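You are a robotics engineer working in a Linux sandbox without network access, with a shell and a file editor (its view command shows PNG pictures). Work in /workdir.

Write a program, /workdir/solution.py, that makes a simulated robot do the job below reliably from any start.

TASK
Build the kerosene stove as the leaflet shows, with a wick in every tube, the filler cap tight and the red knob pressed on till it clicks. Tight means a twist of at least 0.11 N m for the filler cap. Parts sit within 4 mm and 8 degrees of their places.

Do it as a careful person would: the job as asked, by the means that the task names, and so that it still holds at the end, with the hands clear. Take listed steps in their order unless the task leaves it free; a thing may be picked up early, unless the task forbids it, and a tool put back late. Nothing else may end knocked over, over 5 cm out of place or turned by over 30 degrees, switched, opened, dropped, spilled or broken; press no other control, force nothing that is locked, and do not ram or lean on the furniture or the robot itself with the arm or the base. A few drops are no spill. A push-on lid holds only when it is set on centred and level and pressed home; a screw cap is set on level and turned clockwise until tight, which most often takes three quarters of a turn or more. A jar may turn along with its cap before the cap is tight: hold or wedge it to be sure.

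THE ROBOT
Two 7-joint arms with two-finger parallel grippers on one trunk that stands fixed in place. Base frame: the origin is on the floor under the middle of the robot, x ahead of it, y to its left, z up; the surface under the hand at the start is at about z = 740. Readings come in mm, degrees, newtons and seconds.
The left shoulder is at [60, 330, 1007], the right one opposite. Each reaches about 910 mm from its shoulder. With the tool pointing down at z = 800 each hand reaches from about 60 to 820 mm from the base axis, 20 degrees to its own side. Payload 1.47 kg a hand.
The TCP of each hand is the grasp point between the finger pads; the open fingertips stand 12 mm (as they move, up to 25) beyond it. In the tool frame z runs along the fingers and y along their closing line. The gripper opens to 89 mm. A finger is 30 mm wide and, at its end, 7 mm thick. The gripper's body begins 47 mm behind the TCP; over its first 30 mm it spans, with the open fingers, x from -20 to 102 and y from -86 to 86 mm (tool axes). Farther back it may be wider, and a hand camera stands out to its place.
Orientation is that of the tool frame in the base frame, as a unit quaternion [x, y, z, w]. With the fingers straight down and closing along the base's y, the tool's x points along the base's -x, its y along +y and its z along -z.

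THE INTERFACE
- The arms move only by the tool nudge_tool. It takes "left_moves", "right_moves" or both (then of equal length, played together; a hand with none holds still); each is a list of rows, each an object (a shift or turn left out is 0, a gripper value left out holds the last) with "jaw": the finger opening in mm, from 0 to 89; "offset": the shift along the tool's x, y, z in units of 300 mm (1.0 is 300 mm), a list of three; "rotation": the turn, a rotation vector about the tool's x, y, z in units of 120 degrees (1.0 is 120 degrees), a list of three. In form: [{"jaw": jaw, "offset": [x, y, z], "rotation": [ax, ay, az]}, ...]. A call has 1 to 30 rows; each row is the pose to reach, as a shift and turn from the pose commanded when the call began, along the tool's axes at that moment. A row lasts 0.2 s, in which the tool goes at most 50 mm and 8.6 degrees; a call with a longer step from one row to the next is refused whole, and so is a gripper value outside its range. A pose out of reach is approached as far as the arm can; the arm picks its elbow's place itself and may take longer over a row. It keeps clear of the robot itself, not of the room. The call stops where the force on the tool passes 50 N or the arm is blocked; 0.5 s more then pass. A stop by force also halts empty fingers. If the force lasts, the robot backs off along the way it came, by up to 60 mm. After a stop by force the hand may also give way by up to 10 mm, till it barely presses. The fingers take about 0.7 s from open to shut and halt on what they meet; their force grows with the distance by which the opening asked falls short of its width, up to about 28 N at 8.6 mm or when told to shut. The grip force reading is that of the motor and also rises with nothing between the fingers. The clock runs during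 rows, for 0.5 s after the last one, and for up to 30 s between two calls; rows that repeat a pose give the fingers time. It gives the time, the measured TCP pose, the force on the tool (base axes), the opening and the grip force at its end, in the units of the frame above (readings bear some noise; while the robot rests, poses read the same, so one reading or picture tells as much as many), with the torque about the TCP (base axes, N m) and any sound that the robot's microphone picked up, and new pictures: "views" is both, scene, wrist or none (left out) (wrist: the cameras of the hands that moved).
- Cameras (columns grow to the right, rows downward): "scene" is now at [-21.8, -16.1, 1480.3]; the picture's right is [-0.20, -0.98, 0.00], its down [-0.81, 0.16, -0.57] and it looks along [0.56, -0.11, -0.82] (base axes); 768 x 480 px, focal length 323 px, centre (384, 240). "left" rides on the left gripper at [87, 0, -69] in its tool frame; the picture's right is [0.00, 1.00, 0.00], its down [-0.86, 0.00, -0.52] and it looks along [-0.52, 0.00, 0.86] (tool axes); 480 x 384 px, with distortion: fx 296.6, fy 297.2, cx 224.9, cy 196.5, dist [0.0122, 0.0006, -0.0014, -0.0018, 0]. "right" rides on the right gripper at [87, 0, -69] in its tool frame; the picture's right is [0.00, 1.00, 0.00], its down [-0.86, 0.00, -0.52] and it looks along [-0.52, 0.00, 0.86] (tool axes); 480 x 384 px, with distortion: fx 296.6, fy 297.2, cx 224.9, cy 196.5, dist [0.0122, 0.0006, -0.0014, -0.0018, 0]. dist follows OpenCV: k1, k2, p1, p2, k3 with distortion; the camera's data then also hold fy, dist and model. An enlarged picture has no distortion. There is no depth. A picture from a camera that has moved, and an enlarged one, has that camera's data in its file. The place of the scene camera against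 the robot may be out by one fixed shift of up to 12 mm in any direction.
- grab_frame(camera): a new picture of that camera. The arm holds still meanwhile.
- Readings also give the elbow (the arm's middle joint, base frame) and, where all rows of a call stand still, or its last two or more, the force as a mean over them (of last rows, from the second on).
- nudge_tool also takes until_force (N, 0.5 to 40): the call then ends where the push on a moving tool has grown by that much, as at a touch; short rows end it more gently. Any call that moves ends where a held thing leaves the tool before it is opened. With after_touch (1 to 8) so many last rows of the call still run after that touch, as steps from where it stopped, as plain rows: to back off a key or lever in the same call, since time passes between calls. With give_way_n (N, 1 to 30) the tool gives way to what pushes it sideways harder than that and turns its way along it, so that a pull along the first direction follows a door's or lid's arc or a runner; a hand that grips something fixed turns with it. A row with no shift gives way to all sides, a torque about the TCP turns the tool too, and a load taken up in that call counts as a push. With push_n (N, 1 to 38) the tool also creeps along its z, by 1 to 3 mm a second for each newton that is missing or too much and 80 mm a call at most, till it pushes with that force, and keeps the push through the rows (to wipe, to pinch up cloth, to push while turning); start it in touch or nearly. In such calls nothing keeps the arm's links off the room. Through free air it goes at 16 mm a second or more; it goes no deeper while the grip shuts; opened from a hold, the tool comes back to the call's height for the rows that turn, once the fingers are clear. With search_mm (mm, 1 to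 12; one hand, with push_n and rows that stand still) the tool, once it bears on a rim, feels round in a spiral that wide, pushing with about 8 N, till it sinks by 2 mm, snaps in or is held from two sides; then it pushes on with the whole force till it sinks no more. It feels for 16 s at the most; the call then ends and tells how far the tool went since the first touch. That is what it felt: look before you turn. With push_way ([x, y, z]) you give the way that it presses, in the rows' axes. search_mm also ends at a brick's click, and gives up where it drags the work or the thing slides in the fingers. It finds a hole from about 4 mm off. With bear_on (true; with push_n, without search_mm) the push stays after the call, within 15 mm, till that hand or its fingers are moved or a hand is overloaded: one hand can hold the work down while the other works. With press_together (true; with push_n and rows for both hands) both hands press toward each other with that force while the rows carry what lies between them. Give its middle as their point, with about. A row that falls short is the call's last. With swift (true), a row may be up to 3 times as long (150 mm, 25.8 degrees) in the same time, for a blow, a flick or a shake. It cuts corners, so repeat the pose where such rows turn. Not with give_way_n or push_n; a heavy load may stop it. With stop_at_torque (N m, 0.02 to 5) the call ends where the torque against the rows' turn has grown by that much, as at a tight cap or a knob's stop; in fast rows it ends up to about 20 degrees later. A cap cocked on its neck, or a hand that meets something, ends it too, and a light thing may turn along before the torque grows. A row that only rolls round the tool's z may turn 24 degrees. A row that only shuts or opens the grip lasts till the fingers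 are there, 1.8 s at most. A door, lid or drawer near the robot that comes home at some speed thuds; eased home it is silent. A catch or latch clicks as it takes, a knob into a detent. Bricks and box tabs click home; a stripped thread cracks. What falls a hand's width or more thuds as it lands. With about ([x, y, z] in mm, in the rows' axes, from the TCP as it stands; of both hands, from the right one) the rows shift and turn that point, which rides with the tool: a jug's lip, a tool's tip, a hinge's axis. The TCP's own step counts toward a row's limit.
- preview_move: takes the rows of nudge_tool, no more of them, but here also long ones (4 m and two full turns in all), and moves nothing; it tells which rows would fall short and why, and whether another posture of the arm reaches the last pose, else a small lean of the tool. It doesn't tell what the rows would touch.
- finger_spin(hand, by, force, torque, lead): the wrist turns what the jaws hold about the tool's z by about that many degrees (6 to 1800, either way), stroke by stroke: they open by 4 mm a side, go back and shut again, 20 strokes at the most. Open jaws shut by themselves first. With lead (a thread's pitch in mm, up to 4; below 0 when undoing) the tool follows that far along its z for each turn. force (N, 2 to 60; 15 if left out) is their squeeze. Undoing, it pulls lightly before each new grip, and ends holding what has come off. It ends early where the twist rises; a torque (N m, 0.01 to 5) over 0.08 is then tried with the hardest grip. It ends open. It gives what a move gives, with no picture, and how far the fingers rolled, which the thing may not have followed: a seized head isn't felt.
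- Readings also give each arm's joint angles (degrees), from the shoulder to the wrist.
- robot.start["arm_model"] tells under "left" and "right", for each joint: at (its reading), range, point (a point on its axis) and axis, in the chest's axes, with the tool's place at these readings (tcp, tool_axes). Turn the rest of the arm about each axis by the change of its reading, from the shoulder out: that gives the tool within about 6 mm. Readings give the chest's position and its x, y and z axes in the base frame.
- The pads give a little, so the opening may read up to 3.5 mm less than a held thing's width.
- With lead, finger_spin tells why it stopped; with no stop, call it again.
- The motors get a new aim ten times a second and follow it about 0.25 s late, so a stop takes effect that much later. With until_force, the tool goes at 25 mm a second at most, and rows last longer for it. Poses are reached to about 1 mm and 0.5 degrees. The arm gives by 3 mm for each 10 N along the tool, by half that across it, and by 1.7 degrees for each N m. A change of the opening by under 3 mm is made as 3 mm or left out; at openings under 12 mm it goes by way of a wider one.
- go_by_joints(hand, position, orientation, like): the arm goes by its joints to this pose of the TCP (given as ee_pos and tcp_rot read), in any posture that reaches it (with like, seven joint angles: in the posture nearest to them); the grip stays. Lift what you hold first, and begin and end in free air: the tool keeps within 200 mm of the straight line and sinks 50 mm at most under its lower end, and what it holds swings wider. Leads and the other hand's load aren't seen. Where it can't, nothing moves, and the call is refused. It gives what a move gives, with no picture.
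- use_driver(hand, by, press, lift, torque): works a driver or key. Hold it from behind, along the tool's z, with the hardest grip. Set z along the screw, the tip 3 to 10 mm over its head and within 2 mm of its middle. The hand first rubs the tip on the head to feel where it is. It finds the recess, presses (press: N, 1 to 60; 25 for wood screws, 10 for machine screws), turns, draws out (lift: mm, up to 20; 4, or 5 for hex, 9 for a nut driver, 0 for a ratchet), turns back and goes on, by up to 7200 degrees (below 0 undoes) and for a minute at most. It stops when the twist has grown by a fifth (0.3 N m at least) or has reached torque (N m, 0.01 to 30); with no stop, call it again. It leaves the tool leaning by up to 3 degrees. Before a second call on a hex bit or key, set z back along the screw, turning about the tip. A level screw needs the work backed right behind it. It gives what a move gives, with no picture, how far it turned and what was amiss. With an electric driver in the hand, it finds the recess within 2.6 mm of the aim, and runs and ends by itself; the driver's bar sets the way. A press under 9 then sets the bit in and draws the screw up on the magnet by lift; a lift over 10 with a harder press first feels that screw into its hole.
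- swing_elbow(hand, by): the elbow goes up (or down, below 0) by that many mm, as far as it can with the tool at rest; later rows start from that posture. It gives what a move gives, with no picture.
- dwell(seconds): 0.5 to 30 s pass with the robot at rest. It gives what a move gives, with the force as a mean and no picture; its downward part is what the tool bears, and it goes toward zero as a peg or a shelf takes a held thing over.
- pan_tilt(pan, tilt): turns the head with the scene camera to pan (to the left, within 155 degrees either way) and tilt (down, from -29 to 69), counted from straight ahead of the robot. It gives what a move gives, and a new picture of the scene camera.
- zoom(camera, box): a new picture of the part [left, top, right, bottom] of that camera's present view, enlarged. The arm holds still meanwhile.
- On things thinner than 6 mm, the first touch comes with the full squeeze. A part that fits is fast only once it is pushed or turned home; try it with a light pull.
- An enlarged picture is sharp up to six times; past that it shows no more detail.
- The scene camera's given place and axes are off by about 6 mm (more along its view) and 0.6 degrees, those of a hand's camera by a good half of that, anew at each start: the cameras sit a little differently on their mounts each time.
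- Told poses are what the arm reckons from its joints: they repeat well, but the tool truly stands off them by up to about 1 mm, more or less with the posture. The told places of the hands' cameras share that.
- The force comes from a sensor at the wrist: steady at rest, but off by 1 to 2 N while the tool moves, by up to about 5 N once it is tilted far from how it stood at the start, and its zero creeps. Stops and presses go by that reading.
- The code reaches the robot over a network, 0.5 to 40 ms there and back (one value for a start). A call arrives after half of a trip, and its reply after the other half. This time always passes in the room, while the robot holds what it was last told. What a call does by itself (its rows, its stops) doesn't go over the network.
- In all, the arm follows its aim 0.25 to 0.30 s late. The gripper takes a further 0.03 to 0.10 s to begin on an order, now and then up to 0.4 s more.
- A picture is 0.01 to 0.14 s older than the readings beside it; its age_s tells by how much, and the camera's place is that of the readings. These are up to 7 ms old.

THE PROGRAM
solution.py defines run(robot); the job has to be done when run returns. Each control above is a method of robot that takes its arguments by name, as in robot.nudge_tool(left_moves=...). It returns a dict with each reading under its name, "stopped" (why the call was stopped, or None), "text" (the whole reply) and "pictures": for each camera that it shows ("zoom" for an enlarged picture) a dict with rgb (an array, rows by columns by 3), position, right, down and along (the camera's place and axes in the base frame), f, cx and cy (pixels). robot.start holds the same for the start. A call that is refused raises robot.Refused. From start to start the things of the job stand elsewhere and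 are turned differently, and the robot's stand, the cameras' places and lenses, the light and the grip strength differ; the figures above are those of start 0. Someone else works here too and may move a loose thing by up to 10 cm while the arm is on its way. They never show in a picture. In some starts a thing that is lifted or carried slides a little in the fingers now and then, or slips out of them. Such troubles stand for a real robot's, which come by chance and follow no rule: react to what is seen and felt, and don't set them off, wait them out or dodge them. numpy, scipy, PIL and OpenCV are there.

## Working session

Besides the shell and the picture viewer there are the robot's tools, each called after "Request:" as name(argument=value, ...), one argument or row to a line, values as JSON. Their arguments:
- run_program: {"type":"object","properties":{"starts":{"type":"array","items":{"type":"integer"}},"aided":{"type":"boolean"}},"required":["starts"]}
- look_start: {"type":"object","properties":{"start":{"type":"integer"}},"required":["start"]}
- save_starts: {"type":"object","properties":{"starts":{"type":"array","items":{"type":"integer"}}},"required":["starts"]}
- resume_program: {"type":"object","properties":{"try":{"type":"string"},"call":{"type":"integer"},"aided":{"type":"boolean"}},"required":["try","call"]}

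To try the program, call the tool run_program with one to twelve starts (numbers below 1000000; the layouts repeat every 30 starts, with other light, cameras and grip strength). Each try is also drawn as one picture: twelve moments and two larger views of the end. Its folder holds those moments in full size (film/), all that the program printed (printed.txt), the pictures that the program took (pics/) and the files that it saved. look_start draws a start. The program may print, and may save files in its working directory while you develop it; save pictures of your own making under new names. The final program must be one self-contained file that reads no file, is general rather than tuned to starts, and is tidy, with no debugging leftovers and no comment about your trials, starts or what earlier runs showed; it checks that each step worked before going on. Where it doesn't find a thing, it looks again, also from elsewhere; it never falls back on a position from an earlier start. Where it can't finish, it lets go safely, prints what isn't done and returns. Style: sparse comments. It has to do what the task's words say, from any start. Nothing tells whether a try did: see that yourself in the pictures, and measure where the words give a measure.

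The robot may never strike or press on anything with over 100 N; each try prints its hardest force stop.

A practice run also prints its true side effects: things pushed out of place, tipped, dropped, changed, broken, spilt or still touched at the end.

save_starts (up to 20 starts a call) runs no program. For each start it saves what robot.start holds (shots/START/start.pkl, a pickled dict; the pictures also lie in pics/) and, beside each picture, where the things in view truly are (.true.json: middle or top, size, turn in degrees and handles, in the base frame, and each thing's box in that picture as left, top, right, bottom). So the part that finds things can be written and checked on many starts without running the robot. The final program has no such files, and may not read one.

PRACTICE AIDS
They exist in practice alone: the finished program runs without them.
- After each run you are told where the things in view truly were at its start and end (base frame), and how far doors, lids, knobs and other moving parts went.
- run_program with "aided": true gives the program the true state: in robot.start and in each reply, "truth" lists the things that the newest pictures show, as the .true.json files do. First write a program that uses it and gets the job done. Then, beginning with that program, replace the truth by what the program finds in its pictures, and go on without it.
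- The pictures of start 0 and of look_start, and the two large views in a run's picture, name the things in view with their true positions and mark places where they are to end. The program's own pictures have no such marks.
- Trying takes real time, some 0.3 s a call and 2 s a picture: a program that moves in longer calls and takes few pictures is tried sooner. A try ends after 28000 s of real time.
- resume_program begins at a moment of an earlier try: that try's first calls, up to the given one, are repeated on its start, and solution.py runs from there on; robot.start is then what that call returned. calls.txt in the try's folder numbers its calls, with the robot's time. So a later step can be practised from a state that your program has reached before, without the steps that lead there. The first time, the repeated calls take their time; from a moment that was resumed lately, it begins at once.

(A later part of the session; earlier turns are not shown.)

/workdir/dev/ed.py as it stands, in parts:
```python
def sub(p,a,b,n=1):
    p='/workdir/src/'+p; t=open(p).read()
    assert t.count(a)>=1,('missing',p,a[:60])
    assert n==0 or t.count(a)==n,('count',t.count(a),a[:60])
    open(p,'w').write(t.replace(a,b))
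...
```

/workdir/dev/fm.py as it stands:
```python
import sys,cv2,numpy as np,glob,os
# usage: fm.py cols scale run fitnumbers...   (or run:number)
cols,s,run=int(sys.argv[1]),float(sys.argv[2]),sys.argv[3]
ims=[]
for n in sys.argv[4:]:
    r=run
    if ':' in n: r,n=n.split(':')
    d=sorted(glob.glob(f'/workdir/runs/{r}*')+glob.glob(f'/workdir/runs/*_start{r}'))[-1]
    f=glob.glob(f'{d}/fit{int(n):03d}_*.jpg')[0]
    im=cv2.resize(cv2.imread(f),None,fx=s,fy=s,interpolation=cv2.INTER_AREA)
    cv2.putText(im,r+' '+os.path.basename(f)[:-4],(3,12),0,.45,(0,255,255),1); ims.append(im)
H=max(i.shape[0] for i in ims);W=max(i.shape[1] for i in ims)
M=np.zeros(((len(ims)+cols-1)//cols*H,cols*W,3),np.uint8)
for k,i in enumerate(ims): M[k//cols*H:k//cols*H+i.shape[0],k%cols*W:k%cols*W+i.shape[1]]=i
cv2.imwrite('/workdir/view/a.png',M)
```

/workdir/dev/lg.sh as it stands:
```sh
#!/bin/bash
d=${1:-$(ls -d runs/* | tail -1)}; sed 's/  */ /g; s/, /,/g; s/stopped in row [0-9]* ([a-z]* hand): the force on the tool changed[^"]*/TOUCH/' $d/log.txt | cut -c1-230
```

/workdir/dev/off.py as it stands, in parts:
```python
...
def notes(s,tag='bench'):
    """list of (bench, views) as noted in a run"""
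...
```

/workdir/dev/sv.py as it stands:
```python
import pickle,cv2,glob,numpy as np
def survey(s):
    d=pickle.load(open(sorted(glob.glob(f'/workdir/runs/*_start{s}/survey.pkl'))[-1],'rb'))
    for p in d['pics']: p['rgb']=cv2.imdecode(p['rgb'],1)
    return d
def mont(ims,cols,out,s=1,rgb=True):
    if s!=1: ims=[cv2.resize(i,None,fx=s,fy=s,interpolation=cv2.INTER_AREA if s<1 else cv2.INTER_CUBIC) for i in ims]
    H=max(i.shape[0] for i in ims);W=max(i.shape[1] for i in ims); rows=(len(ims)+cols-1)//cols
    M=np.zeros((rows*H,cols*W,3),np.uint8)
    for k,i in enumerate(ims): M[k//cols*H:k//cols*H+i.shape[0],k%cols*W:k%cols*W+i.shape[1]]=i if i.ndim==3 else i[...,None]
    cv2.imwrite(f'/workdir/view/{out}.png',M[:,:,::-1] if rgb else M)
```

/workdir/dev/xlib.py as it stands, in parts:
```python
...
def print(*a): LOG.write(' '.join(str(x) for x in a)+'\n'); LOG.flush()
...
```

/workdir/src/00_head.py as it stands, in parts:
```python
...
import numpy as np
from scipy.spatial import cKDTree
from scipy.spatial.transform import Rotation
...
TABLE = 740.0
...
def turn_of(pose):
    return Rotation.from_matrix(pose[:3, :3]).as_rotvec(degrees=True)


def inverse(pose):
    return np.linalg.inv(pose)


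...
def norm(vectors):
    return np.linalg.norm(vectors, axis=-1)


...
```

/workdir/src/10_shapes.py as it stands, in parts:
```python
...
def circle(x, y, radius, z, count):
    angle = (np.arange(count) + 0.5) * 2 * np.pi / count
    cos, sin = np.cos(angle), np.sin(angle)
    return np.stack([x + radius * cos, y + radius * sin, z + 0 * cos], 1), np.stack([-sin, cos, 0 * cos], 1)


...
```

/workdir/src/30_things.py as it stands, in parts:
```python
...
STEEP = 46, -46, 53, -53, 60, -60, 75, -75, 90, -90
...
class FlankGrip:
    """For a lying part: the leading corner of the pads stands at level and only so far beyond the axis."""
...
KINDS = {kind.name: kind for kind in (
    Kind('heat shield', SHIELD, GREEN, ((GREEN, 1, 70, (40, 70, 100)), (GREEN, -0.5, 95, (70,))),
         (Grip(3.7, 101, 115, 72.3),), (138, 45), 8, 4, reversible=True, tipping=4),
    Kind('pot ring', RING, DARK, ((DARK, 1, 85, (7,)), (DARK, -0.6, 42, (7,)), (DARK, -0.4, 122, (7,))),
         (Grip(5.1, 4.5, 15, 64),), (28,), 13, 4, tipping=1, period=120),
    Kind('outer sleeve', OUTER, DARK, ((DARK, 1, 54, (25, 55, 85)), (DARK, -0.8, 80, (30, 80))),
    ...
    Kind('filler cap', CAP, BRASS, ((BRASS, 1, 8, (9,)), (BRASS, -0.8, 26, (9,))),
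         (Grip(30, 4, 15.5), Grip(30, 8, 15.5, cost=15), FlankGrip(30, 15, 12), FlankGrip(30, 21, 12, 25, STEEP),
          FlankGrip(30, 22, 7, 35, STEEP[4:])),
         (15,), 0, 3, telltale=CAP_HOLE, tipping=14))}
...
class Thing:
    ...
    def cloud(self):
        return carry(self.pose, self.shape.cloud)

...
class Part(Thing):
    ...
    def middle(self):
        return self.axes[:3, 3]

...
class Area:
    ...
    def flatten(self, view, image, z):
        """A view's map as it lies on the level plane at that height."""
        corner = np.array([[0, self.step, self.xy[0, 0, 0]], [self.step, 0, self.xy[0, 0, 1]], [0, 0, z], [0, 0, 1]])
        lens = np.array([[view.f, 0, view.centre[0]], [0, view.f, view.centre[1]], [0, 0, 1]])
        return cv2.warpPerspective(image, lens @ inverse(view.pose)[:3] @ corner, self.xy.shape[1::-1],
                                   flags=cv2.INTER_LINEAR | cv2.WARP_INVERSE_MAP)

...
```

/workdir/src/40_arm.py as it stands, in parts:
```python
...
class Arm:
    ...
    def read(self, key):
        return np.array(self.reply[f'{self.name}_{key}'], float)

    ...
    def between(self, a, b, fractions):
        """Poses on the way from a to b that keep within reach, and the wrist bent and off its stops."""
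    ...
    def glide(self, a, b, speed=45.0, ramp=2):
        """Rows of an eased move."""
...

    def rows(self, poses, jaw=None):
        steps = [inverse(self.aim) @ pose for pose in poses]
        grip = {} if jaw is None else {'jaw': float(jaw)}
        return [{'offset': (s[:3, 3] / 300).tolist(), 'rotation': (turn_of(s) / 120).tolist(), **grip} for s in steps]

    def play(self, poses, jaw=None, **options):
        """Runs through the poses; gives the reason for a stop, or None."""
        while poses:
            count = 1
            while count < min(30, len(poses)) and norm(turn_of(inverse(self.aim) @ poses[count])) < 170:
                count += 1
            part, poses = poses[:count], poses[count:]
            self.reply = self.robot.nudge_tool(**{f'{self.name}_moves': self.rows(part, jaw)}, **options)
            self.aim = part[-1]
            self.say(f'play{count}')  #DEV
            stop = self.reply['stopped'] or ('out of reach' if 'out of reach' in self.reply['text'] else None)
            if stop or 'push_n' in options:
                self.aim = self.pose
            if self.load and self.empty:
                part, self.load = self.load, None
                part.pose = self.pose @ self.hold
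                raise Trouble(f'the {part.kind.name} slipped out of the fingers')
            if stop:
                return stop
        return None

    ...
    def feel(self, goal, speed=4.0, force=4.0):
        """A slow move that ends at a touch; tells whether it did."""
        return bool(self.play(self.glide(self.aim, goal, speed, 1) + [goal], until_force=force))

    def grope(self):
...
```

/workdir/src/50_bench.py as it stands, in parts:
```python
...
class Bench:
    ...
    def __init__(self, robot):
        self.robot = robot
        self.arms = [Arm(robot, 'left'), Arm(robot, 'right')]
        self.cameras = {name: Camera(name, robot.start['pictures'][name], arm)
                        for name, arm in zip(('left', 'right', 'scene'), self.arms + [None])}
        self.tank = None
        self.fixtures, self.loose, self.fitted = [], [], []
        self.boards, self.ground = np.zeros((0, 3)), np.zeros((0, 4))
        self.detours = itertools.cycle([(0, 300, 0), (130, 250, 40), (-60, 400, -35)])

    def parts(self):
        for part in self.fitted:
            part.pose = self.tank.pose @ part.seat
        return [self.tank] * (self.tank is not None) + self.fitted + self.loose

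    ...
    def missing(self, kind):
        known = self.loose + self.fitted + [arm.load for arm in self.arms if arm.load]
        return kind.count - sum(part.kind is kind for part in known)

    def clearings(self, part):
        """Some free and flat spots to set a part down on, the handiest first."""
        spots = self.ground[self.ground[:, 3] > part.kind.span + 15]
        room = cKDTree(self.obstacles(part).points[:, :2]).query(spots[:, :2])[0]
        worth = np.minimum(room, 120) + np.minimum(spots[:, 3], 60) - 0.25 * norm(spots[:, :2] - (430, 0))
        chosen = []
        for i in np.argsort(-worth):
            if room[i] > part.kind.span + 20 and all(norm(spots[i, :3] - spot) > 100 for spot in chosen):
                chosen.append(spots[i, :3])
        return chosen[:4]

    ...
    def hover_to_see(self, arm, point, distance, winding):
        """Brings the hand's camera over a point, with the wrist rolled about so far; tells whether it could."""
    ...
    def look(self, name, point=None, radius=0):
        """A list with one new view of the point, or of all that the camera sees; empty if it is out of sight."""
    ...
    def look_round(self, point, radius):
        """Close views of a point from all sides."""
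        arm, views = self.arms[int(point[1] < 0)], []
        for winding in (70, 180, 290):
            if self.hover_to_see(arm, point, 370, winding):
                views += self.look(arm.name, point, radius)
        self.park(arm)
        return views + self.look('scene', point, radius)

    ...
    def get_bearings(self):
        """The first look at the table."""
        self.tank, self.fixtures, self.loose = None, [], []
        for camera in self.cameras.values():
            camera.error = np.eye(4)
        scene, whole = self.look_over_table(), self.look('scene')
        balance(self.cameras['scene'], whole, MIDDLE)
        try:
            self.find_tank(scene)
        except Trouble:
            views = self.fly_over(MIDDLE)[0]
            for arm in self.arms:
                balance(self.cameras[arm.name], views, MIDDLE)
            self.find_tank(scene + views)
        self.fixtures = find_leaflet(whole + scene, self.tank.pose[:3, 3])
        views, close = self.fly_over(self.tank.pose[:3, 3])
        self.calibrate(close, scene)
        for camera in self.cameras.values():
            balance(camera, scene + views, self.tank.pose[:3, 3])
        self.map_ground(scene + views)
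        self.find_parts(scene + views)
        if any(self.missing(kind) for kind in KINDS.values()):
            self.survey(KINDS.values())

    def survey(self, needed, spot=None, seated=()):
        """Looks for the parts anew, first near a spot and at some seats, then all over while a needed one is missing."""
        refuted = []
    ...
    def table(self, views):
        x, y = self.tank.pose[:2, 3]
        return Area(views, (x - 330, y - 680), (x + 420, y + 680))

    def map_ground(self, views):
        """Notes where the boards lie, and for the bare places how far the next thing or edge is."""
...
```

```bash
cd /workdir && bash dev/lg.sh runs/017_start52 | sed -n '/==== red knob/,/go 2/p' | cut -c1-200 | head -40; for s in 72 69 51; do echo; bash dev/lg.sh runs/017_start$s | sed -n '/==== red knob/,$p' | grep -v 'play\|travel\|elbow\|untwist\|tank q\|near\|settle' | cut -c1-170; done
```

```text
==== red knob go 0 t 135 cpu 24
plan red knob cost 101.4 left slant 33 59 wind 246 286 open 43 level 18 stopover True cpu 41
 preview every row is in reach
 travel left at 1150 back 0 to [596.56 171.99 812.78]
 play22 t 159.3 l [596.4,172.1,812.0] y-130 l33 F [0.0,-0.2,-0.1] Tz 0.0 w 42.9 q [16,43,-14,82,35,79,39] b60 
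 fit1 refit q 0.75 [('l',261,0.76),('s',38,0.67)] at [584.31 157.93 762.84] d [-0.59 -1.37 0.28] rot [ 0.7 -1.7 0. ] lean 180.0 sd [0.34 0.31 0.17 0.09 0.09]
 play3 t 160.8 l [593.8,170.3,813.2] y-130 l31 F [0.0,-0.2,-0.1] Tz -0.01 w 42.9 q [17,41,-14,86,35,77,39] b59 
 play11 t 163.5 l [594.1,170.4,769.9] y-130 l31 F [0.0,0.0,0.2] Tz 0.01 w 42.9 q [17,45,-13,86,36,73,37] b56 
 play3 t 165.1 l [594.1,170.5,769.9] y-130 l31 F [-0.2,-0.3,0.1] Tz 0.0 w 27.8 q [17,45,-13,86,36,73,37] b56 
 play5 t 166.6 l [594.2,170.2,815.7] y-130 l31 F [-0.1,-0.4,0.0] Tz -0.01 w 27.8 q [18,41,-15,85,36,77,38] b59 
 travel left at 896 back 0 to [242.85 4.14 814.54]
 play24 t 172.1 l [242.1,5.3,814.6] y-135 l59 F [0.1,-0.2,0.0] Tz 0.03 w 27.4 q [78,26,7,120,-43,84,156] b51 
 play10 t 174.7 l [242.8,4.5,774.8] y-135 l59 F [0.1,0.0,-0.1] Tz 0.0 w 27.4 q [78,32,6,119,-44,81,159] b49 
 play17 t 178.2 l [242.1,4.4,749.6] y-135 l59 F [0.0,-0.2,-0.2] Tz 0.03 w 27.4 q [78,36,6,118,-45,79,161] b48 ["left hand out of reach,approached as far as the arm can: row 15 (row 15: the arm would m
 play3 t 179.6 l [242.1,4.5,749.5] y-135 l59 F [0.0,-0.3,0.1] Tz 0.03 w 34.0 q [78,36,6,118,-45,79,161] b48 ['heard: thud']
 play8 t 181.7 l [242.0,4.8,795.5] y-135 l59 F [0.0,-0.2,0.0] Tz 0.02 w 34.0 q [78,29,7,119,-43,82,158] b50 
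plan red knob cost 43.1 left slant 37 53 wind 281 257 open 43 level 18 stopover False cpu 43
 preview every row is in reach
 travel left at 818 back 0 to [261.83 24.16 818.21]
 play20 t 187.9 l [262.6,24.5,818.8] y-135 l37 F [0.0,-0.4,-0.1] Tz -0.04 w 42.9 q [52,1,-13,146,51,49,43] b28 
 fit2 refit q 0.06 [('l',309,0.08),('s',138,0.02)] at [248.27 8.37 758.53] d [ 0.75 -1.55 4.73] rot [-12.7 12.8 -5.8] lean 108.0 sd [0.47 0.49 0.46 0.47 0.48]
TROUBLE the red knob is not where it was
==== red knob go 1 t 188 cpu 43
 play9 t 191.2 l [262.0,24.8,873.8] y-135 l37 F [0.0,-0.2,-0.2] Tz 0.0 w 42.9 q [51,-7,-13,145,44,55,52] b36 
 travel left at 1150 back 0 to [ 330. 370. 1150.]
 play22 t 196.2 l [329.0,371.8,1149.4] y-90 l0 F [-0.2,-0.1,-0.2] Tz -0.01 w 42.9 q [23,-40,-18,118,-12,99,97] b82 
 settle [ 1.8 -1. 0.6] [ 0. -0.16 0.16]
 play3 t 197.4 l [330.3,370.4,1149.4] y-90 l0 F [-0.1,-0.2,-0.1] Tz 0.0 w 42.9 q [23,-39,-18,118,-11,99,97] b82 
 untwist t 198.8 l [329.8,369.9,1149.7] y-90 l0 F [-0.3,-0.2,0.0] Tz 0.01 w 42.9 q [-9,-36,0,118,0,97,81] b82 
 travel left at 1150 back 0 to [ 277.46 21.76 1048.83]
 play22 t 204.3 l [299.3,162.3,1149.1] y107 l0 F [0.0,-0.2,0.1] Tz 0.0 w 42.9 q [41,-33,-3,116,-2,96,-34] b84 
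 play21 t 209.0 l [278.0,22.1,1048.2] y7 l0 F [-0.1,-0.2,0.0] Tz 0.0 w 42.9 q [66,-20,-10,123,-3,76,-114] b77 
 travel left at 1049 back 0 to [ 244.73 37.23 1048.83]
 play19 t 213.5 l [246.2,37.5,1048.2] y117 l0 F [-0.1,-0.2,-0.2] Tz 0.0 w 42.9 q [49,-25,6,128,2,77,-8] b78 
 settle [ 0.43 -1.43 0.63] [ 0.14 -0.22 -0.13]
 play3 t 214.6 l [244.3,37.4,1048.3] y117 l0 F [-0.3,0.0,-0.2] Tz -0.01 w 42.9 q [49,-26,6,128,2,77,-7] b78 
 travel left at 1049 back 0 to [ 241.38 1.19 1048.83]
 play19 t 219.1 l [241.0,0.9,1048.4] y-133 l0 F [0.0,-0.1,-0.1] Tz 0.01 w 42.9 q [28,-23,27,123,10,77,98] b77 
 travel left at 1150 back 0 to [ 330. 370. 1150.]
 play18 t 223.3 l [329.5,370.3,1149.3] y-90 l0 F [-0.1,-0.1,-0.1] Tz 0.0 w 42.9 q [8,-37,-10,118,-6,98,89] b82 

==== red knob go 0 t 144 cpu 22
plan red knob cost 96.6 left slant 31 59 wind 267 258 open 43 level 18 stopover True cpu 33
 preview every row is in reach
 fit1 refit q 0.77 [('l',259,0.8),('s',36,0.59)] at [679.64 119.94 762.92] d [ 0.38 -0.02 0.85] rot [-0. -0.3 0. ] lean 180.0 sd [0.4 0.24 0.17 0.09 0.09]
plan red knob cost 41.4 left slant 44 46 wind 74 77 open 43 level 18 stopover False cpu 35
 preview left hand would fall short: row 7,8,9,10,11,12,13,14,15,16 (row 7: joint 5,6 at its end (1 is at the shoulder); short by 3.0 mm and 120.0 degrees; another postur
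plan red knob cost 45.2 left slant 37 53 wind 74 66 open 43 level 18 stopover False cpu 35
 preview left hand would fall short: row 7,8,9,10,11,12,13,14,15,16,17,18 (row 7: joint 5,6 at its end (1 is at the shoulder); short by 2.0 mm and 115.0 degrees; another 
plan red knob cost 46.4 left slant 30 60 wind 74 77 open 43 level 25 stopover False cpu 35
 preview left hand would fall short: row 7 (row 7: joint 5,6 at its end (1 is at the shoulder); short by 2.0 mm and 102.0 degrees; another posture of the arm reaches the 
plan red knob cost 46.4 left slant 37 53 wind 73 77 open 43 level 25 stopover False cpu 35
 preview left hand would fall short: row 7,8,9,10,11,12,13,14,15,16,17,18 (row 7: joint 5,6 at its end (1 is at the shoulder); short by 3.0 mm and 113.0 degrees; another 
plan red knob cost 46.4 left slant 44 46 wind 73 77 open 43 level 25 stopover False cpu 35
 preview left hand would fall short: row 7,8,9,10,11,12,13,14,15,16,17,18,19 (row 7: joint 5,6 at its end (1 is at the shoulder); short by 3.0 mm and 120.0 degrees; anoth
plan red knob cost 51.4 left slant 30 60 wind 75 87 open 43 level 18 stopover False cpu 35
 preview left hand would fall short: row 7,15,21,22,23,24,25,26,27,28 (row 7: joint 5,6 at its end (1 is at the shoulder); short by 2.0 mm and 102.0 degrees; another post
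plan red knob cost 52.5 left slant 51 39 wind 73 76 open 43 level 18 stopover False cpu 35
 preview left hand would fall short: row 7,8,9,10,11,12,13,14,15,16,17 (row 7: joint 5,6 at its end (1 is at the shoulder); short by 2.0 mm and 127.0 degrees; another pos
plan red knob cost 62.2 left slant 0 0 wind 257 257 open 43 level 18 stopover True cpu 51
 preview every row is in reach
 fit2 refit q 0.71 [('l',294,0.72),('s',97,0.66)] at [406.89 113.24 752.42] d [ 0.43 -0.52 -1.38] rot [ 2.8 -2.8 0.2] lean 86.1 sd [0.45 0.31 0.41 0.23 0.2 ]
plan red knob cost 41.4 left slant 44 46 wind 74 76 open 43 level 18 stopover False cpu 53
 preview left hand would fall short: row 7,8,9,10,11,12,13,14,15,16,17,18,19,20,21,22,23,24,25,26,27,28 (row 7: joint 7 at its end (1 is at the shoulder); short by 0.0 mm
plan red knob cost 45.6 left slant 37 53 wind 74 66 open 43 level 18 stopover False cpu 53
 preview left hand would fall short: row 7,8,9,10,11,12,13,14,15,16,17,18,19,20,21,22,23,24,25,26,27,28 (row 7: joint 7 at its end (1 is at the shoulder); short by 0.0 mm
plan red knob cost 46.4 left slant 30 60 wind 74 76 open 43 level 25 stopover False cpu 53
 preview left hand would fall short: row 7,8,9,10,11,12,13,14,15,16,17,18,19,20,21,22,23,24,25,26,27,28 (row 7: joint 7 at its end (1 is at the shoulder); short by 0.0 mm
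plan red knob cost 46.4 left slant 37 53 wind 73 76 open 43 level 25 stopover False cpu 53
 preview left hand would fall short: row 7,8,9,10,11,12,13,14,15,16,17,18,19,20,21,22,23,24,25,26,27,28 (row 7: joint 7 at its end (1 is at the shoulder); short by 0.0 mm
plan red knob cost 46.4 left slant 44 46 wind 73 76 open 43 level 25 stopover False cpu 53
 preview left hand would fall short: row 7,8,9,10,11,12,13,14,15,16,17,18,19,20,21,22,23,24,25,26,27,28 (row 7: joint 7 at its end (1 is at the shoulder); short by 1.0 mm
plan red knob cost 51.7 left slant 30 60 wind 75 86 open 43 level 18 stopover False cpu 53
 preview left hand would fall short: row 7,8,9,10,11,12,13,14,15 (row 7: joint 7 at its end (1 is at the shoulder); short by 0.0 mm and 17.0 degrees; another posture of t
plan red knob cost 52.5 left slant 51 39 wind 73 76 open 43 level 18 stopover False cpu 53
 preview left hand would fall short: row 7,8,9,10,11,12,13,14,15,16,17,18,19,20,21,22,23,24,25,26,27,28 (row 7: joint 7 at its end (1 is at the shoulder); short by 0.0 mm
plan red knob cost 62.2 left slant 0 0 wind 257 257 open 43 level 18 stopover True cpu 68
 preview every row is in reach
 fit3 refit q 0.72 [('l',296,0.74),('s',98,0.65)] at [406.21 112.76 752.29] d [-1.18 -0.08 -1.51] rot [ 2.8 -2.8 0.3] lean 86.1 sd [0.45 0.31 0.41 0.23 0.19]
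plan red knob cost 41.4 left slant 44 46 wind 74 77 open 43 level 18 stopover False cpu 70
 preview left hand would fall short: row 15,16,17,18,19,20,21,22,23,24,25,26,27,28 (row 15: joint 7 at its end (1 is at the shoulder); short by 1.0 mm and 19.0 degrees; a
plan red knob cost 45.0 left slant 37 53 wind 74 67 open 43 level 18 stopover False cpu 70
 preview left hand would fall short: row 15,16,17,18,19,20,21,22,23,24,25,26,27,28 (row 15: joint 7 at its end (1 is at the shoulder); short by 1.0 mm and 20.0 degrees; a
plan red knob cost 46.4 left slant 30 60 wind 74 77 open 43 level 25 stopover False cpu 70
 preview left hand would fall short: row 15,16,17,18,19,20,21,22,23,24,25,26,27,28 (row 15: joint 7 at its end (1 is at the shoulder); short by 2.0 mm and 22.0 degrees; a
plan red knob cost 46.4 left slant 37 53 wind 74 77 open 43 level 25 stopover False cpu 70
 preview left hand would fall short: row 15,16,17,18,19,20,21,22,23,24,25,26,27,28 (row 15: joint 7 at its end (1 is at the shoulder); short by 1.0 mm and 20.0 degrees; a
plan red knob cost 46.4 left slant 44 46 wind 73 77 open 43 level 25 stopover False cpu 70
 preview left hand would fall short: row 15,16,17,18,19,20,21,22,23,24,25,26,27,28 (row 15: joint 7 at its end (1 is at the shoulder); short by 2.0 mm and 19.0 degrees; a
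plan red knob cost 51.7 left slant 30 60 wind 75 87 open 43 level 18 stopover False cpu 70
 preview every row is in reach
 fit4 refit q 0.70 [('l',280,0.72),('s',126,0.66)] at [405.5 113.49 752.19] d [-1.18 0.19 -1.61] rot [ 2.6 -2.6 0.5] lean 86.3 sd [0.48 0.29 0.5 0.21 0.14]
spin cost 20.9 rise 0.0 spin 300
 fit7 held q 0.70 [('l',137,0.73)] at [520.15 11.92 830.04] d [-0.53 1.05 -0.72] rot [-0.1 -0.4 0. ] lean 0.5 sd [0.4 0.15 0.17 0.27 0.34]
lowered to 9.1 blocked True
 fit10 held q 0.69 [('l',141,0.71)] at [520.46 10.67 830.9 ] d [ 0.55 0.06 -0.33] rot [ 0. -0.2 -0. ] lean 0.3 sd [0.39 0.15 0.17 0.27 0.34]
lowered to 1.1 blocked True
 fit13 seated q 0.56 [('l',160,0.58)] at [521.12 11.88 804.31] d [ 2.08 0.6 -0.69] rot [-1.8 1. 0. ] lean 2.1 sd [0.21 0.47 0.14 0.42 0.32]
capplan 46.94390645932005 right 30.581764747067155 59.0 FlankGrip(width=30,level=15,beyond=12,cost=20.0,tilts=(31,-31,39,-39,46,-46,53,-53,60,-60,75,-75,90,-90)) [415.03 
 fit14 refit q 0.78 [('r',166,0.81),('s',81,0.74)] at [431.84 -32.74 740.21] d [ 0.76 -0.14 -8.95] rot [0.3 0.3 0. ] lean 0.0 sd [0.39 0.3 0.18 0.09 0.09]
noted cap mem ['VmHWM:\t 381168 kB\n']

==== red knob go 0 t 145 cpu 21
plan red knob cost 79.4 left slant 37 30 wind 103 114 open 43 level 18 stopover True cpu 35
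 preview left hand would fall short: row 7,8,9,10,11,12,13,14,15,16,17,18 (row 7: the arm is stretched; short by 36.0 mm and 145.0 degrees; another posture of the arm rea
plan red knob cost 81.2 left slant 37 30 wind 103 69 open 43 level 18 stopover True cpu 35
 preview left hand would fall short: row 7,8,9,10,11,12,13,14,15,16,17,18,19,20,21,22,23,24,25,26,27,28 (row 7: the arm is stretched; short by 36.0 mm and 145.0 degrees; 
plan red knob cost 85.2 left slant 37 30 wind 103 250 open 43 level 18 stopover True cpu 35
 preview left hand would fall short: row 7,8,9,10,11,12,13,14,15 (row 7: the arm is stretched; short by 36.0 mm and 145.0 degrees; another posture of the arm reaches the 
plan red knob cost 87.6 left slant 7 2 wind 284 114 open 43 level 25 stopover True cpu 35
 preview left hand would fall short: row 21,22,23,24,25,26,27,28 (row 21: joint 7 at its end (1 is at the shoulder); short by 7.0 mm and 72.0 degrees; another posture of 
plan red knob cost 91.3 left slant 7 2 wind 284 160 open 43 level 25 stopover True cpu 35
 preview every row is in reach
 fit1 refit q 0.73 [('l',256,0.84),('s',120,0.48)] at [724.38 152.86 751.72] d [ 0.4 -1.03 0.42] rot [-0.1 0. 0.2] lean 83.3 sd [0.28 0.47 0.42 0.18 0.23]
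plan red knob cost 48.1 right slant 51 39 wind 89 50 open 43 level 18 stopover False cpu 36
 preview every row is in reach
 fit2 refit q 0.64 [('r',284,0.65)] at [523.92 112.62 751.34] d [ 2.25 -0.82 -2.46] rot [4.9 4.9 0.6] lean 83.1 sd [0.38 0.54 0.49 0.14 0.22]
spin cost 8.0 rise 0.0 spin 260
 fit5 held q 0.59 [('r',155,0.57),('s',96,0.61)] at [630.02 10.68 830.92] d [ 0.8 -0.99 -0.48] rot [-1.2 0.3 -0. ] lean 1.1 sd [0.41 0.17 0.11 0.21 0.28]
lowered to 0.2 blocked True
 fit8 seated q 0.60 [('r',153,0.64),('s',148,0.56)] at [629.17 12.13 804.59] d [ 0.68 0.65 -0.41] rot [ 0.4 0.2 -0. ] lean 0.5 sd [0.37 0.16 0.19 0.31 0.32]
capplan 46.293454578295744 right 30.808464369768302 59.0 FlankGrip(width=30,level=15,beyond=12,cost=20.0,tilts=(31,-31,39,-39,46,-46,53,-53,60,-60,75,-75,90,-90)) [502.85
 fit9 refit q 0.76 [('r',164,0.81),('s',85,0.68)] at [557.71 -3.98 740.21] d [ 0.5 -2.34 -9.21] rot [ 0. -1.1 -0. ] lean 0.0 sd [0.44 0.28 0.18 0.09 0.09]
noted cap mem ['VmHWM:\t 383976 kB\n']

==== red knob go 0 t 139 cpu 25
plan red knob cost 6.7 left slant 15 12 wind 135 138 open 43 level 6 stopover False cpu 26
 preview left hand would fall short: row 7,8,9,10,11,12,13,14,15,16,17,18,19,20,21,22,23,24,25,26,27,28 (row 7: the arm would meet the robot's body; short by 17.0 mm and 
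plan red knob cost 6.8 left slant 5 22 wind 134 138 open 43 level 6 stopover False cpu 26
 preview left hand would fall short: row 7,8,9,10,11,12,13,14,15,16,17,18,19,20,21,22,23,24,25,26,27,28 (row 7: the arm would meet the robot's body; short by 16.0 mm and 
plan red knob cost 14.2 right slant 15 12 wind 36 35 open 43 level 6 stopover False cpu 26
 preview every row is in reach
 fit1 refit q 0.51 [('r',230,0.52)] at [285.23 118.25 747.04] d [-2.07 3.68 3.54] rot [11. 3.3 2. ] lean 37.5 sd [0.5 0.48 0.44 0.4 0.75]
plan red knob cost 8.5 left slant 26 12 wind 137 138 open 43 level 6 stopover False cpu 28
 preview left hand would fall short: row 18,19,20,21,22,23,24,25,26,27,28 (row 18: joint 7 at its end (1 is at the shoulder); short by 6.0 mm and 92.0 degrees; another po
plan red knob cost 8.5 left slant 16 22 wind 137 138 open 43 level 6 stopover False cpu 28
 preview left hand would fall short: row 19,20,21,22,23,24,25,26,27,28 (row 19: joint 7 at its end (1 is at the shoulder); short by 6.0 mm and 87.0 degrees; another postu
plan red knob cost 8.8 left slant 7 31 wind 137 128 open 43 level 6 stopover False cpu 28
 preview left hand would fall short: row 15,16,17,18,19,20,21,22,23,24,25,26,27,28 (row 15: joint 7 at its end (1 is at the shoulder); short by 6.0 mm and 86.0 degrees; a
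plan red knob cost 11.1 left slant 2 39 wind 137 78 open 43 level 6 stopover False cpu 28
 preview left hand would fall short: row 15,16,17,18,19,20,21,22,23,24,25,26,27,28 (row 15: joint 7 at its end (1 is at the shoulder); short by 5.0 mm and 74.0 degrees; a
plan red knob cost 12.8 left slant 38 0 wind 317 318 open 43 level 6 stopover False cpu 28
 preview every row is in reach
 fit2 refit q 0.60 [('l',300,0.62),('s',9,0.25)] at [286.4 114.33 744.56] d [ 1.18 -3.91 -2.48] rot [-11.3 -3.5 -2.1] lean 26.2 sd [0.51 0.52 0.31 0.28 0.26]
spin cost 0.0 rise 0.0 spin 175
 fit5 held q 0.62 [('l',175,0.64)] at [371.26 -28.37 829.75] d [-0.8 -0.31 -1.06] rot [-0.7 -0.1 0. ] lean 0.6 sd [0.27 0.12 0.25 0.26 0.36]
lowered to -0.3 blocked True
 fit8 seated q 0.69 [('l',159,0.68),('s',21,0.69)] at [373.39 -29.16 804.41] d [ 0.47 0.06 -0.59] rot [-0.4 0. -0. ] lean 0.4 sd [0.18 0.27 0.37 0.46 0.43]
capplan 47.01880581644371 left 31.111928491225996 59.0 FlankGrip(width=30,level=15,beyond=12,cost=20.0,tilts=(31,-31,39,-39,46,-46,53,-53,60,-60,75,-75,90,-90)) [266.82 6
 fit9 refit q 0.79 [('l',166,0.82),('s',90,0.72)] at [527.67 140.34 749.09] d [-0.06 2.26 -1.92] rot [-0.1 -1.1 0. ] lean 0.1 sd [0.42 0.26 0.18 0.09 0.09]
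noted cap mem ['VmHWM:\t 395408 kB\n']
```

```bash
cd /workdir && python3 - <<'E'
exec(open('dev/off.py').read())
ims=[]
for run in ('017_start52','017_start51'):
    b,vs=next(notes(run))
    b.map_ground(vs); a=b.table(vs)
    sc=[v for v in vs if v.camera.name=='scene']
    tot=np.zeros(a.xy.shape[:2]+(3,)); w=np.zeros(a.xy.shape[:2]+(1,))
    for v in vs:
        f=a.flatten(v,v.free,TABLE)[...,None]/255*(3 if v.camera.name=='scene' else .2); tot+=f*a.flatten(v,v.rgb,TABLE); w+=f
    im=np.uint8((tot/(w+1e-6)/255)**.75*255).copy()
    def px(p): return tuple(int(k) for k in ((p[:2]-a.xy[0,0])/2)[::-1])
    for g in b.ground[b.ground[:,3]>29]: cv2.circle(im,px(g),1,(0,0,255) if g[2]<745 else (255,0,0),-1)
    for p in b.loose: cv2.circle(im,px(p.middle),3,(255,0,255),-1)
    ims.append(im[::-1,::-1]); print(run,a.xy[0,0],a.xy[-1,-1])
cv2.imwrite('view/a.png',np.vstack(ims)[...,::-1])
E
```

```text
017_start52 [ 196.46 -632.25] [944.46 725.75]
017_start51 [ 136.82 -709.06] [884.82 648.94]
```

View /workdir/view/a.png

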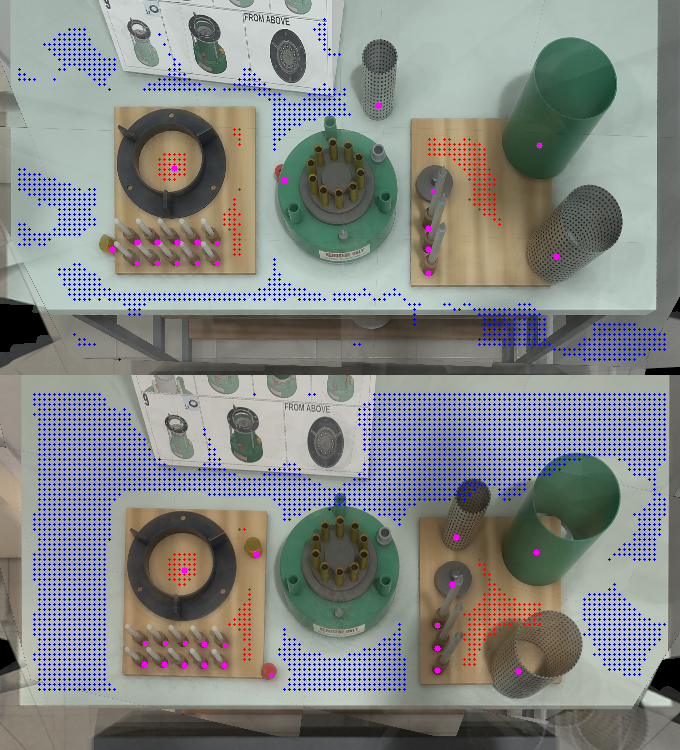

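```bash
cd /workdir && python3 - <<'E'
import sys; sys.path.insert(0,'dev')
from ed import *
sub('30_things.py','''FlankGrip(30, 15, 12), FlankGrip(30, 21, 12, 25, STEEP),
          FlankGrip(30, 22, 7, 35, STEEP[4:])),''','''FlankGrip(30, 17.8, 12),
          FlankGrip(30, 22, 7, 35, STEEP[4:])),''')
between('40_arm.py','    def rows(','    def play(','''    def rows(self, poses, jaw=None):
        rows, swing = [], np.zeros(3)
        for pose in poses:
            step = inverse(self.aim) @ pose
            short = turn_of(step)
            swing = min(short, short * (1 - 360 / max(norm(short), 1e-6)), key=lambda way: norm(way - swing))
            rows.append({'offset': (step[:3, 3] / 300).tolist(), 'rotation': (swing / 120).tolist()})
        return rows if jaw is None else [{**row, 'jaw': float(jaw)} for row in rows]

''')
sub('40_arm.py','''        return bool(self.play(self.glide(self.aim, goal, speed, 1) + [goal], until_force=force))''',
'''        self.play(self.glide(self.aim, goal, speed, 1) + [goal], until_force=force)
        return bool(self.reply['stopped'])''')
sub('00_head.py','from scipy.spatial import cKDTree','from scipy.spatial import ConvexHull, cKDTree')
sub('50_bench.py','''        spots = self.ground[self.ground[:, 3] > part.kind.span + 15]
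''','''        outside = (self.ground[:, :2] @ self.bounds[:, :2].T + self.bounds[:, 2]).max(1)
        spots = self.ground[(self.ground[:, 3] > part.kind.span + 15) & (outside < 20)]
''')
sub('50_bench.py','''        if any(self.missing(kind) for kind in KINDS.values()):
            self.survey(KINDS.values())
''','''        if any(self.missing(kind) for kind in KINDS.values()):
            self.survey(KINDS.values())
        self.bounds = ConvexHull(np.vstack([part.cloud[:, :2] for part in self.parts() if part.kind.radius < 20]
                                           + [self.tank.cloud[:, :2], [part.middle[:2] for part in self.parts()]])).equations
''')
sub('50_bench.py','''        self.boards, self.ground = np.zeros((0, 3)), np.zeros((0, 4))
''','''        self.boards, self.ground, self.bounds = np.zeros((0, 3)), np.zeros((0, 4)), np.zeros((1, 3))
''')
sub('50_bench.py','''        self.bounds = ConvexHull(np.vstack([part.cloud[:, :2] for part in self.parts() if part.kind.radius < 20]
                                           + [self.tank.cloud[:, :2], [part.middle[:2] for part in self.parts()]])).equations
''','''        self.bounds = ConvexHull(np.vstack([self.tank.cloud] + [part.middle for part in self.loose])[:, :2]).equations
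''')
sub('50_bench.py','''        """Some free and flat spots to set a part down on, the handiest first."""''','''        """Some free and flat spots amid the work, to set a part down on; the handiest first."""''')
sub('50_bench.py','self.hover_to_see(arm, point, 370, winding):\n                views += self.look(arm.name, point, radius)','self.hover_to_see(arm, point, 410, winding):\n                views += self.look(arm.name, point, radius)')
E
python3 dev/build.py src/*.py dev/p_capflip.py
```

```text
2062 lines
```

Request:
run_program(
  starts=[72,52],
)

```text
start 72: the program crashed; ended at 314 s after 138 calls; force stops 0; side effects: none; picture: runs/018_start72/film.png
truly, at the start (base frame, mm): stove tank middle [615.0, 10.0, 790.0], turned -90.0 degrees; wick middle [463.0, 399.0, 776.0], turned -87.0 degrees; wick middle [465.0, 359.0, 776.0], turned -87.0 degrees; wick middle [466.0, 319.0, 776.0], turned -87.0 degrees; wick middle [468.0, 279.0, 776.0], turned -87.0 degrees; wick middle [470.0, 239.0, 776.0], turned -87.0 degrees; wick middle [505.0, 401.0, 776.0], turned -87.0 degrees; wick middle [507.0, 361.0, 776.0], turned -87.0 degrees; wick middle [508.0, 321.0, 776.0], turned -87.0 degrees; wick middle [510.0, 281.0, 776.0], turned -87.0 degrees; wick middle [512.0, 241.0, 776.0], turned -87.0 degrees; inner sleeve middle [739.0, -183.0, 791.0], turned -17.0 degrees; outer sleeve middle [428.0, -278.0, 799.0], turned 105.0 degrees; heat shield middle [767.0, -341.0, 804.0], turned 61.0 degrees; flame spreader middle [604.0, -193.0, 762.0], turned -89.0 degrees; stove leg middle [441.0, -186.0, 818.0], turned -89.0 degrees
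truly, at the end (base frame, mm): stove tank middle [615.0, 10.0, 790.0], turned -90.0 degrees; wick middle [463.0, 399.0, 776.0], turned -87.0 degrees; wick middle [465.0, 359.0, 776.0], turned -87.0 degrees; wick middle [466.0, 319.0, 776.0], turned -87.0 degrees; wick middle [468.0, 279.0, 776.0], turned -87.0 degrees; wick middle [470.0, 239.0, 776.0], turned -87.0 degrees; wick middle [505.0, 401.0, 776.0], turned -87.0 degrees; wick middle [507.0, 361.0, 776.0], turned -87.0 degrees; wick middle [508.0, 321.0, 776.0], turned -87.0 degrees; wick middle [510.0, 281.0, 776.0], turned -87.0 degrees; wick middle [512.0, 241.0, 776.0], turned -87.0 degrees; inner sleeve middle [739.0, -183.0, 791.0], turned -17.0 degrees; outer sleeve middle [428.0, -278.0, 799.0], turned 105.0 degrees; heat shield middle [767.0, -341.0, 804.0], turned 61.0 degrees; flame spreader middle [604.0, -193.0, 762.0], turned -89.0 degrees; stove leg middle [441.0, -186.0, 818.0], turned -89.0 degrees
Traceback (most recent call last):
  File "solution.py", line 2055, in run
    plan = min((p for r in rests for p in pl.plans(cap.pose, shift(*spot) @ r, True, 1)), key=lambda p: p.cost)
ValueError: min() iterable argument is empty

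start 52: the program crashed; ended at 317 s after 141 calls; force stops 0; side effects: none; picture: runs/018_start52/film.png
truly, at the start (base frame, mm): stove tank middle [526.0, 48.0, 790.0], turned -83.0 degrees; wick middle [418.0, 454.0, 776.0], turned -90.0 degrees; wick middle [418.0, 414.0, 776.0], turned -90.0 degrees; wick middle [418.0, 374.0, 776.0], turned -90.0 degrees; wick middle [418.0, 334.0, 776.0], turned -90.0 degrees; wick middle [418.0, 294.0, 776.0], turned -90.0 degrees; wick middle [460.0, 454.0, 776.0], turned -90.0 degrees; wick middle [460.0, 414.0, 776.0], turned -90.0 degrees; wick middle [460.0, 374.0, 776.0], turned -90.0 degrees; wick middle [460.0, 334.0, 776.0], turned -90.0 degrees; wick middle [460.0, 294.0, 776.0], turned -90.0 degrees; inner sleeve middle [735.0, -29.0, 782.0], turned -130.0 degrees; outer sleeve middle [433.0, -386.0, 798.0], turned -3.0 degrees; heat shield middle [654.0, -350.0, 805.0], turned -163.0 degrees; flame spreader middle [563.0, -140.0, 762.0], turned -90.0 degrees; stove leg middle [400.0, -130.0, 818.0], turned -90.0 degrees
truly, at the end (base frame, mm): stove tank middle [526.0, 48.0, 790.0], turned -83.0 degrees; wick middle [418.0, 454.0, 776.0], turned -90.0 degrees; wick middle [418.0, 414.0, 776.0], turned -90.0 degrees; wick middle [418.0, 374.0, 776.0], turned -90.0 degrees; wick middle [418.0, 334.0, 776.0], turned -90.0 degrees; wick middle [418.0, 294.0, 776.0], turned -90.0 degrees; wick middle [460.0, 454.0, 776.0], turned -90.0 degrees; wick middle [460.0, 414.0, 776.0], turned -90.0 degrees; wick middle [460.0, 374.0, 776.0], turned -90.0 degrees; wick middle [460.0, 334.0, 776.0], turned -90.0 degrees; wick middle [460.0, 294.0, 776.0], turned -90.0 degrees; inner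 sleeve middle [735.0, -29.0, 782.0], turned -130.0 degrees; outer sleeve middle [433.0, -386.0, 798.0], turned -3.0 degrees; heat shield middle [654.0, -350.0, 805.0], turned -163.0 degrees; flame spreader middle [563.0, -140.0, 762.0], turned -90.0 degrees; stove leg middle [400.0, -130.0, 818.0], turned -90.0 degrees
Traceback (most recent call last):
  File "solution.py", line 2059, in run
    bench.refit(cap, arm); b.pick_up(cap, plan); b.set_down(arm, plan.put)
                           ~~~~~~~~~^^^^^^^^^^^
  File "solution.py", line 1814, in pick_up
    raise Trouble(f'the fingers met something on the way to the {kind.name}')
<run_path>.Trouble: the fingers met something on the way to the filler cap
```

```bash
cd /workdir && for s in 72 52; do echo; bash dev/lg.sh runs/018_start$s | grep -A3 'examined' | grep 'knob\|cap' ; bash dev/lg.sh runs/018_start$s | sed -n '/==== red knob/,$p' | grep -v 'play\|travel\|elbow\|untwist\|tank q\|near\|settle' | cut -c1-170; done;  bash dev/lg.sh runs/018_start52 | tail -6; python3 dev/fm.py 1 1 018_start52 $(ls runs/018_start52/fit*refit* | sed 's/.*fit\([0-9]*\)_.*/\1/' | tail -2)
```

```text
 red knob [679.29 119.98 750.73] lean 179.6 axis [-0.01 0. -1. ]
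 filler cap [430.84 -32.4 754.19] lean 2.1 axis [-0.03 0.02 1. ]
==== red knob go 0 t 160 cpu 32
plan red knob cost 93.9 left slant 31 59 wind 267 258 open 43 level 18 stopover True cpu 46
==== red knob go 0 t 160 cpu 32
plan red knob cost 93.9 left slant 31 59 wind 267 258 open 43 level 18 stopover True cpu 46
 preview every row is in reach
 fit1 refit q 0.76 [('l',259,0.8),('s',38,0.53)] at [679.45 120.17 762.93] d [0.08 0.2 0.7 ] rot [-0.1 -0.4 0. ] lean 180.0 sd [0.4 0.24 0.17 0.09 0.09]
plan red knob cost 40.4 left slant 37 53 wind 255 247 open 43 level 18 stopover False cpu 48
 preview every row is in reach
 fit2 refit q 0.70 [('l',289,0.71),('s',127,0.7)] at [417.75 102.08 752.39] d [ 0.61 -0.27 -1.41] rot [ 2.6 -2.5 0.2] lean 86.4 sd [0.43 0.43 0.24 0.24 0.24]
spin cost 13.0 rise 0.0 spin 280
 fit5 held q 0.77 [('l',141,0.8)] at [520. 11.03 829.43] d [-1.35 0.29 -0.92] rot [-0. 0. 0.] lean 0.2 sd [0.14 0.14 0.4 0.38 0.47]
lowered to 1.1 blocked True
 fit8 seated q 0.74 [('l',123,0.77)] at [520.79 10.78 805.78] d [-0.24 -0.37 0.78] rot [ 0.6 -0.2 -0. ] lean 0.7 sd [0.35 0.31 0.62 0.89 0.96]
capplan 45.339816188638196 right 29.14669124154429 59.0 FlankGrip(width=30,level=17.8,beyond=12,cost=20.0,tilts=(31,-31,39,-39,46,-46,53,-53,60,-60,75,-75,90,-90)) [425.0
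 fit9 refit q 0.76 [('r',166,0.79),('s',80,0.7)] at [432.06 -33.27 740.14] d [ 0.99 -0.71 -6.21] rot [1.2 1.7 0. ] lean 0.0 sd [0.39 0.3 0.18 0.09 0.09]
noted cap mem ['VmHWM:\t 377996 kB\n']

 red knob [584.53 159.4 750.73] lean 179.8 axis [-0. 0. -1.]
 filler cap [447.03 503.14 759.48] lean 23.3 axis [0. 0.39 0.92]
==== red knob go 0 t 151 cpu 35
plan red knob cost 87.6 left slant 31 59 wind 266 252 open 43 level 18 stopover True cpu 52
==== red knob go 0 t 151 cpu 35
plan red knob cost 87.6 left slant 31 59 wind 266 252 open 43 level 18 stopover True cpu 52
 preview every row is in reach
 fit1 refit q 0.74 [('l',259,0.78),('s',38,0.52)] at [584.85 158.11 762.88] d [ 0.3 -1.27 0.65] rot [-0.2 -0.1 -0. ] lean 180.0 sd [0.4 0.25 0.17 0.09 0.09]
plan red knob cost 39.5 left slant 37 53 wind 248 258 open 43 level 18 stopover False cpu 56
 preview every row is in reach
 fit2 refit q 0.72 [('l',282,0.71),('s',140,0.73)] at [387.37 166.6 751.36] d [-0.97 -3.01 -2.44] rot [ 4.7 -4.7 0.2] lean 83.4 sd [0.41 0.41 0.23 0.23 0.23]
spin cost 13.0 rise 0.0 spin 280
 fit5 held q 0.78 [('l',148,0.81)] at [432.73 33.97 830.21] d [-0.52 -2.25 -0.2 ] rot [-0.7 0.8 -0. ] lean 0.8 sd [0.12 0.13 0.35 0.36 0.4 ]
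lowered to 1.0 blocked True
 fit8 seated q 0.71 [('l',135,0.73)] at [434.68 34.97 805.09] d [-0.19 -0.51 0.09] rot [-0.2 0.4 0. ] lean 0.4 sd [0.31 0.22 0.59 0.57 0.84]
capplan 42.47349362162492 left 16.601957183277875 50.99999999999997 FlankGrip(width=30,level=17.8,beyond=12,cost=20.0,tilts=(31,-31,39,-39,46,-46,53,-53,60,-60,75,-75,90,
 fit9 refit q 0.79 [('l',148,0.82),('s',85,0.76)] at [447.49 497.35 748.74] d [ 0.48 -2.69 -3.53] rot [-0.7 -0.2 0.1] lean 23.9 sd [0.45 0.32 0.43 0.23 0.21]
noted cap mem ['VmHWM:\t 378072 kB\n']
capplan 58.94124996280951 left 61.05449872173767 31.0 FlankGrip(width=30,level=17.8,beyond=12,cost=20.0,tilts=(31,-31,39,-39,46,-46,53,-53,60,-60,75,-75,90,-90)) [396.64 
 fit10 refit q 0.76 [('l',104,0.74),('s',93,0.78)] at [390.61 172.87 754.94] d [-0.16 0.66 -8.96] rot [-0. 0. -0.7] lean 90.1 sd [0.48 0.47 0.19 0.1 0.09]
 play3 t 309.1 l [416.2,190.3,825.0] y45 l61 F [0.2,-0.3,0.1] Tz -0.04 w 40.0 q [124,-72,-107,105,-18,89,-90] b62 
 elbow 134 t 310.6 l [415.7,190.0,824.9] y45 l61 F [0.2,-0.4,-0.1] Tz -0.05 w 40.0 q [159,-37,-153,105,19,89,-124] b62 
 fit10 refit q 0.76 [('l',104,0.74),('s',93,0.78)] at [390.61 172.87 754.94] d [-0.16 0.66 -8.96] rot [-0. 0. -0.7] lean 90.1 sd [0.48 0.47 0.19 0.1 0.09]
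 play3 t 312.2 l [415.7,190.6,815.9] y45 l61 F [0.1,-0.4,0.1] Tz -0.04 w 40.0 q [155,-40,-149,105,16,88,-123] b63 
 play12 t 315.0 l [416.2,190.8,772.3] y45 l61 F [0.2,-0.3,0.0] Tz -0.03 w 40.0 q [147,-50,-140,104,6,82,-117] b63 ["TOUCH"]
 play7 t 317.0 l [415.5,191.2,815.7] y44 l61 F [0.2,-0.1,0.1] Tz -0.03 w 40.0 q [145,-45,-137,105,9,87,-117] b63 
```

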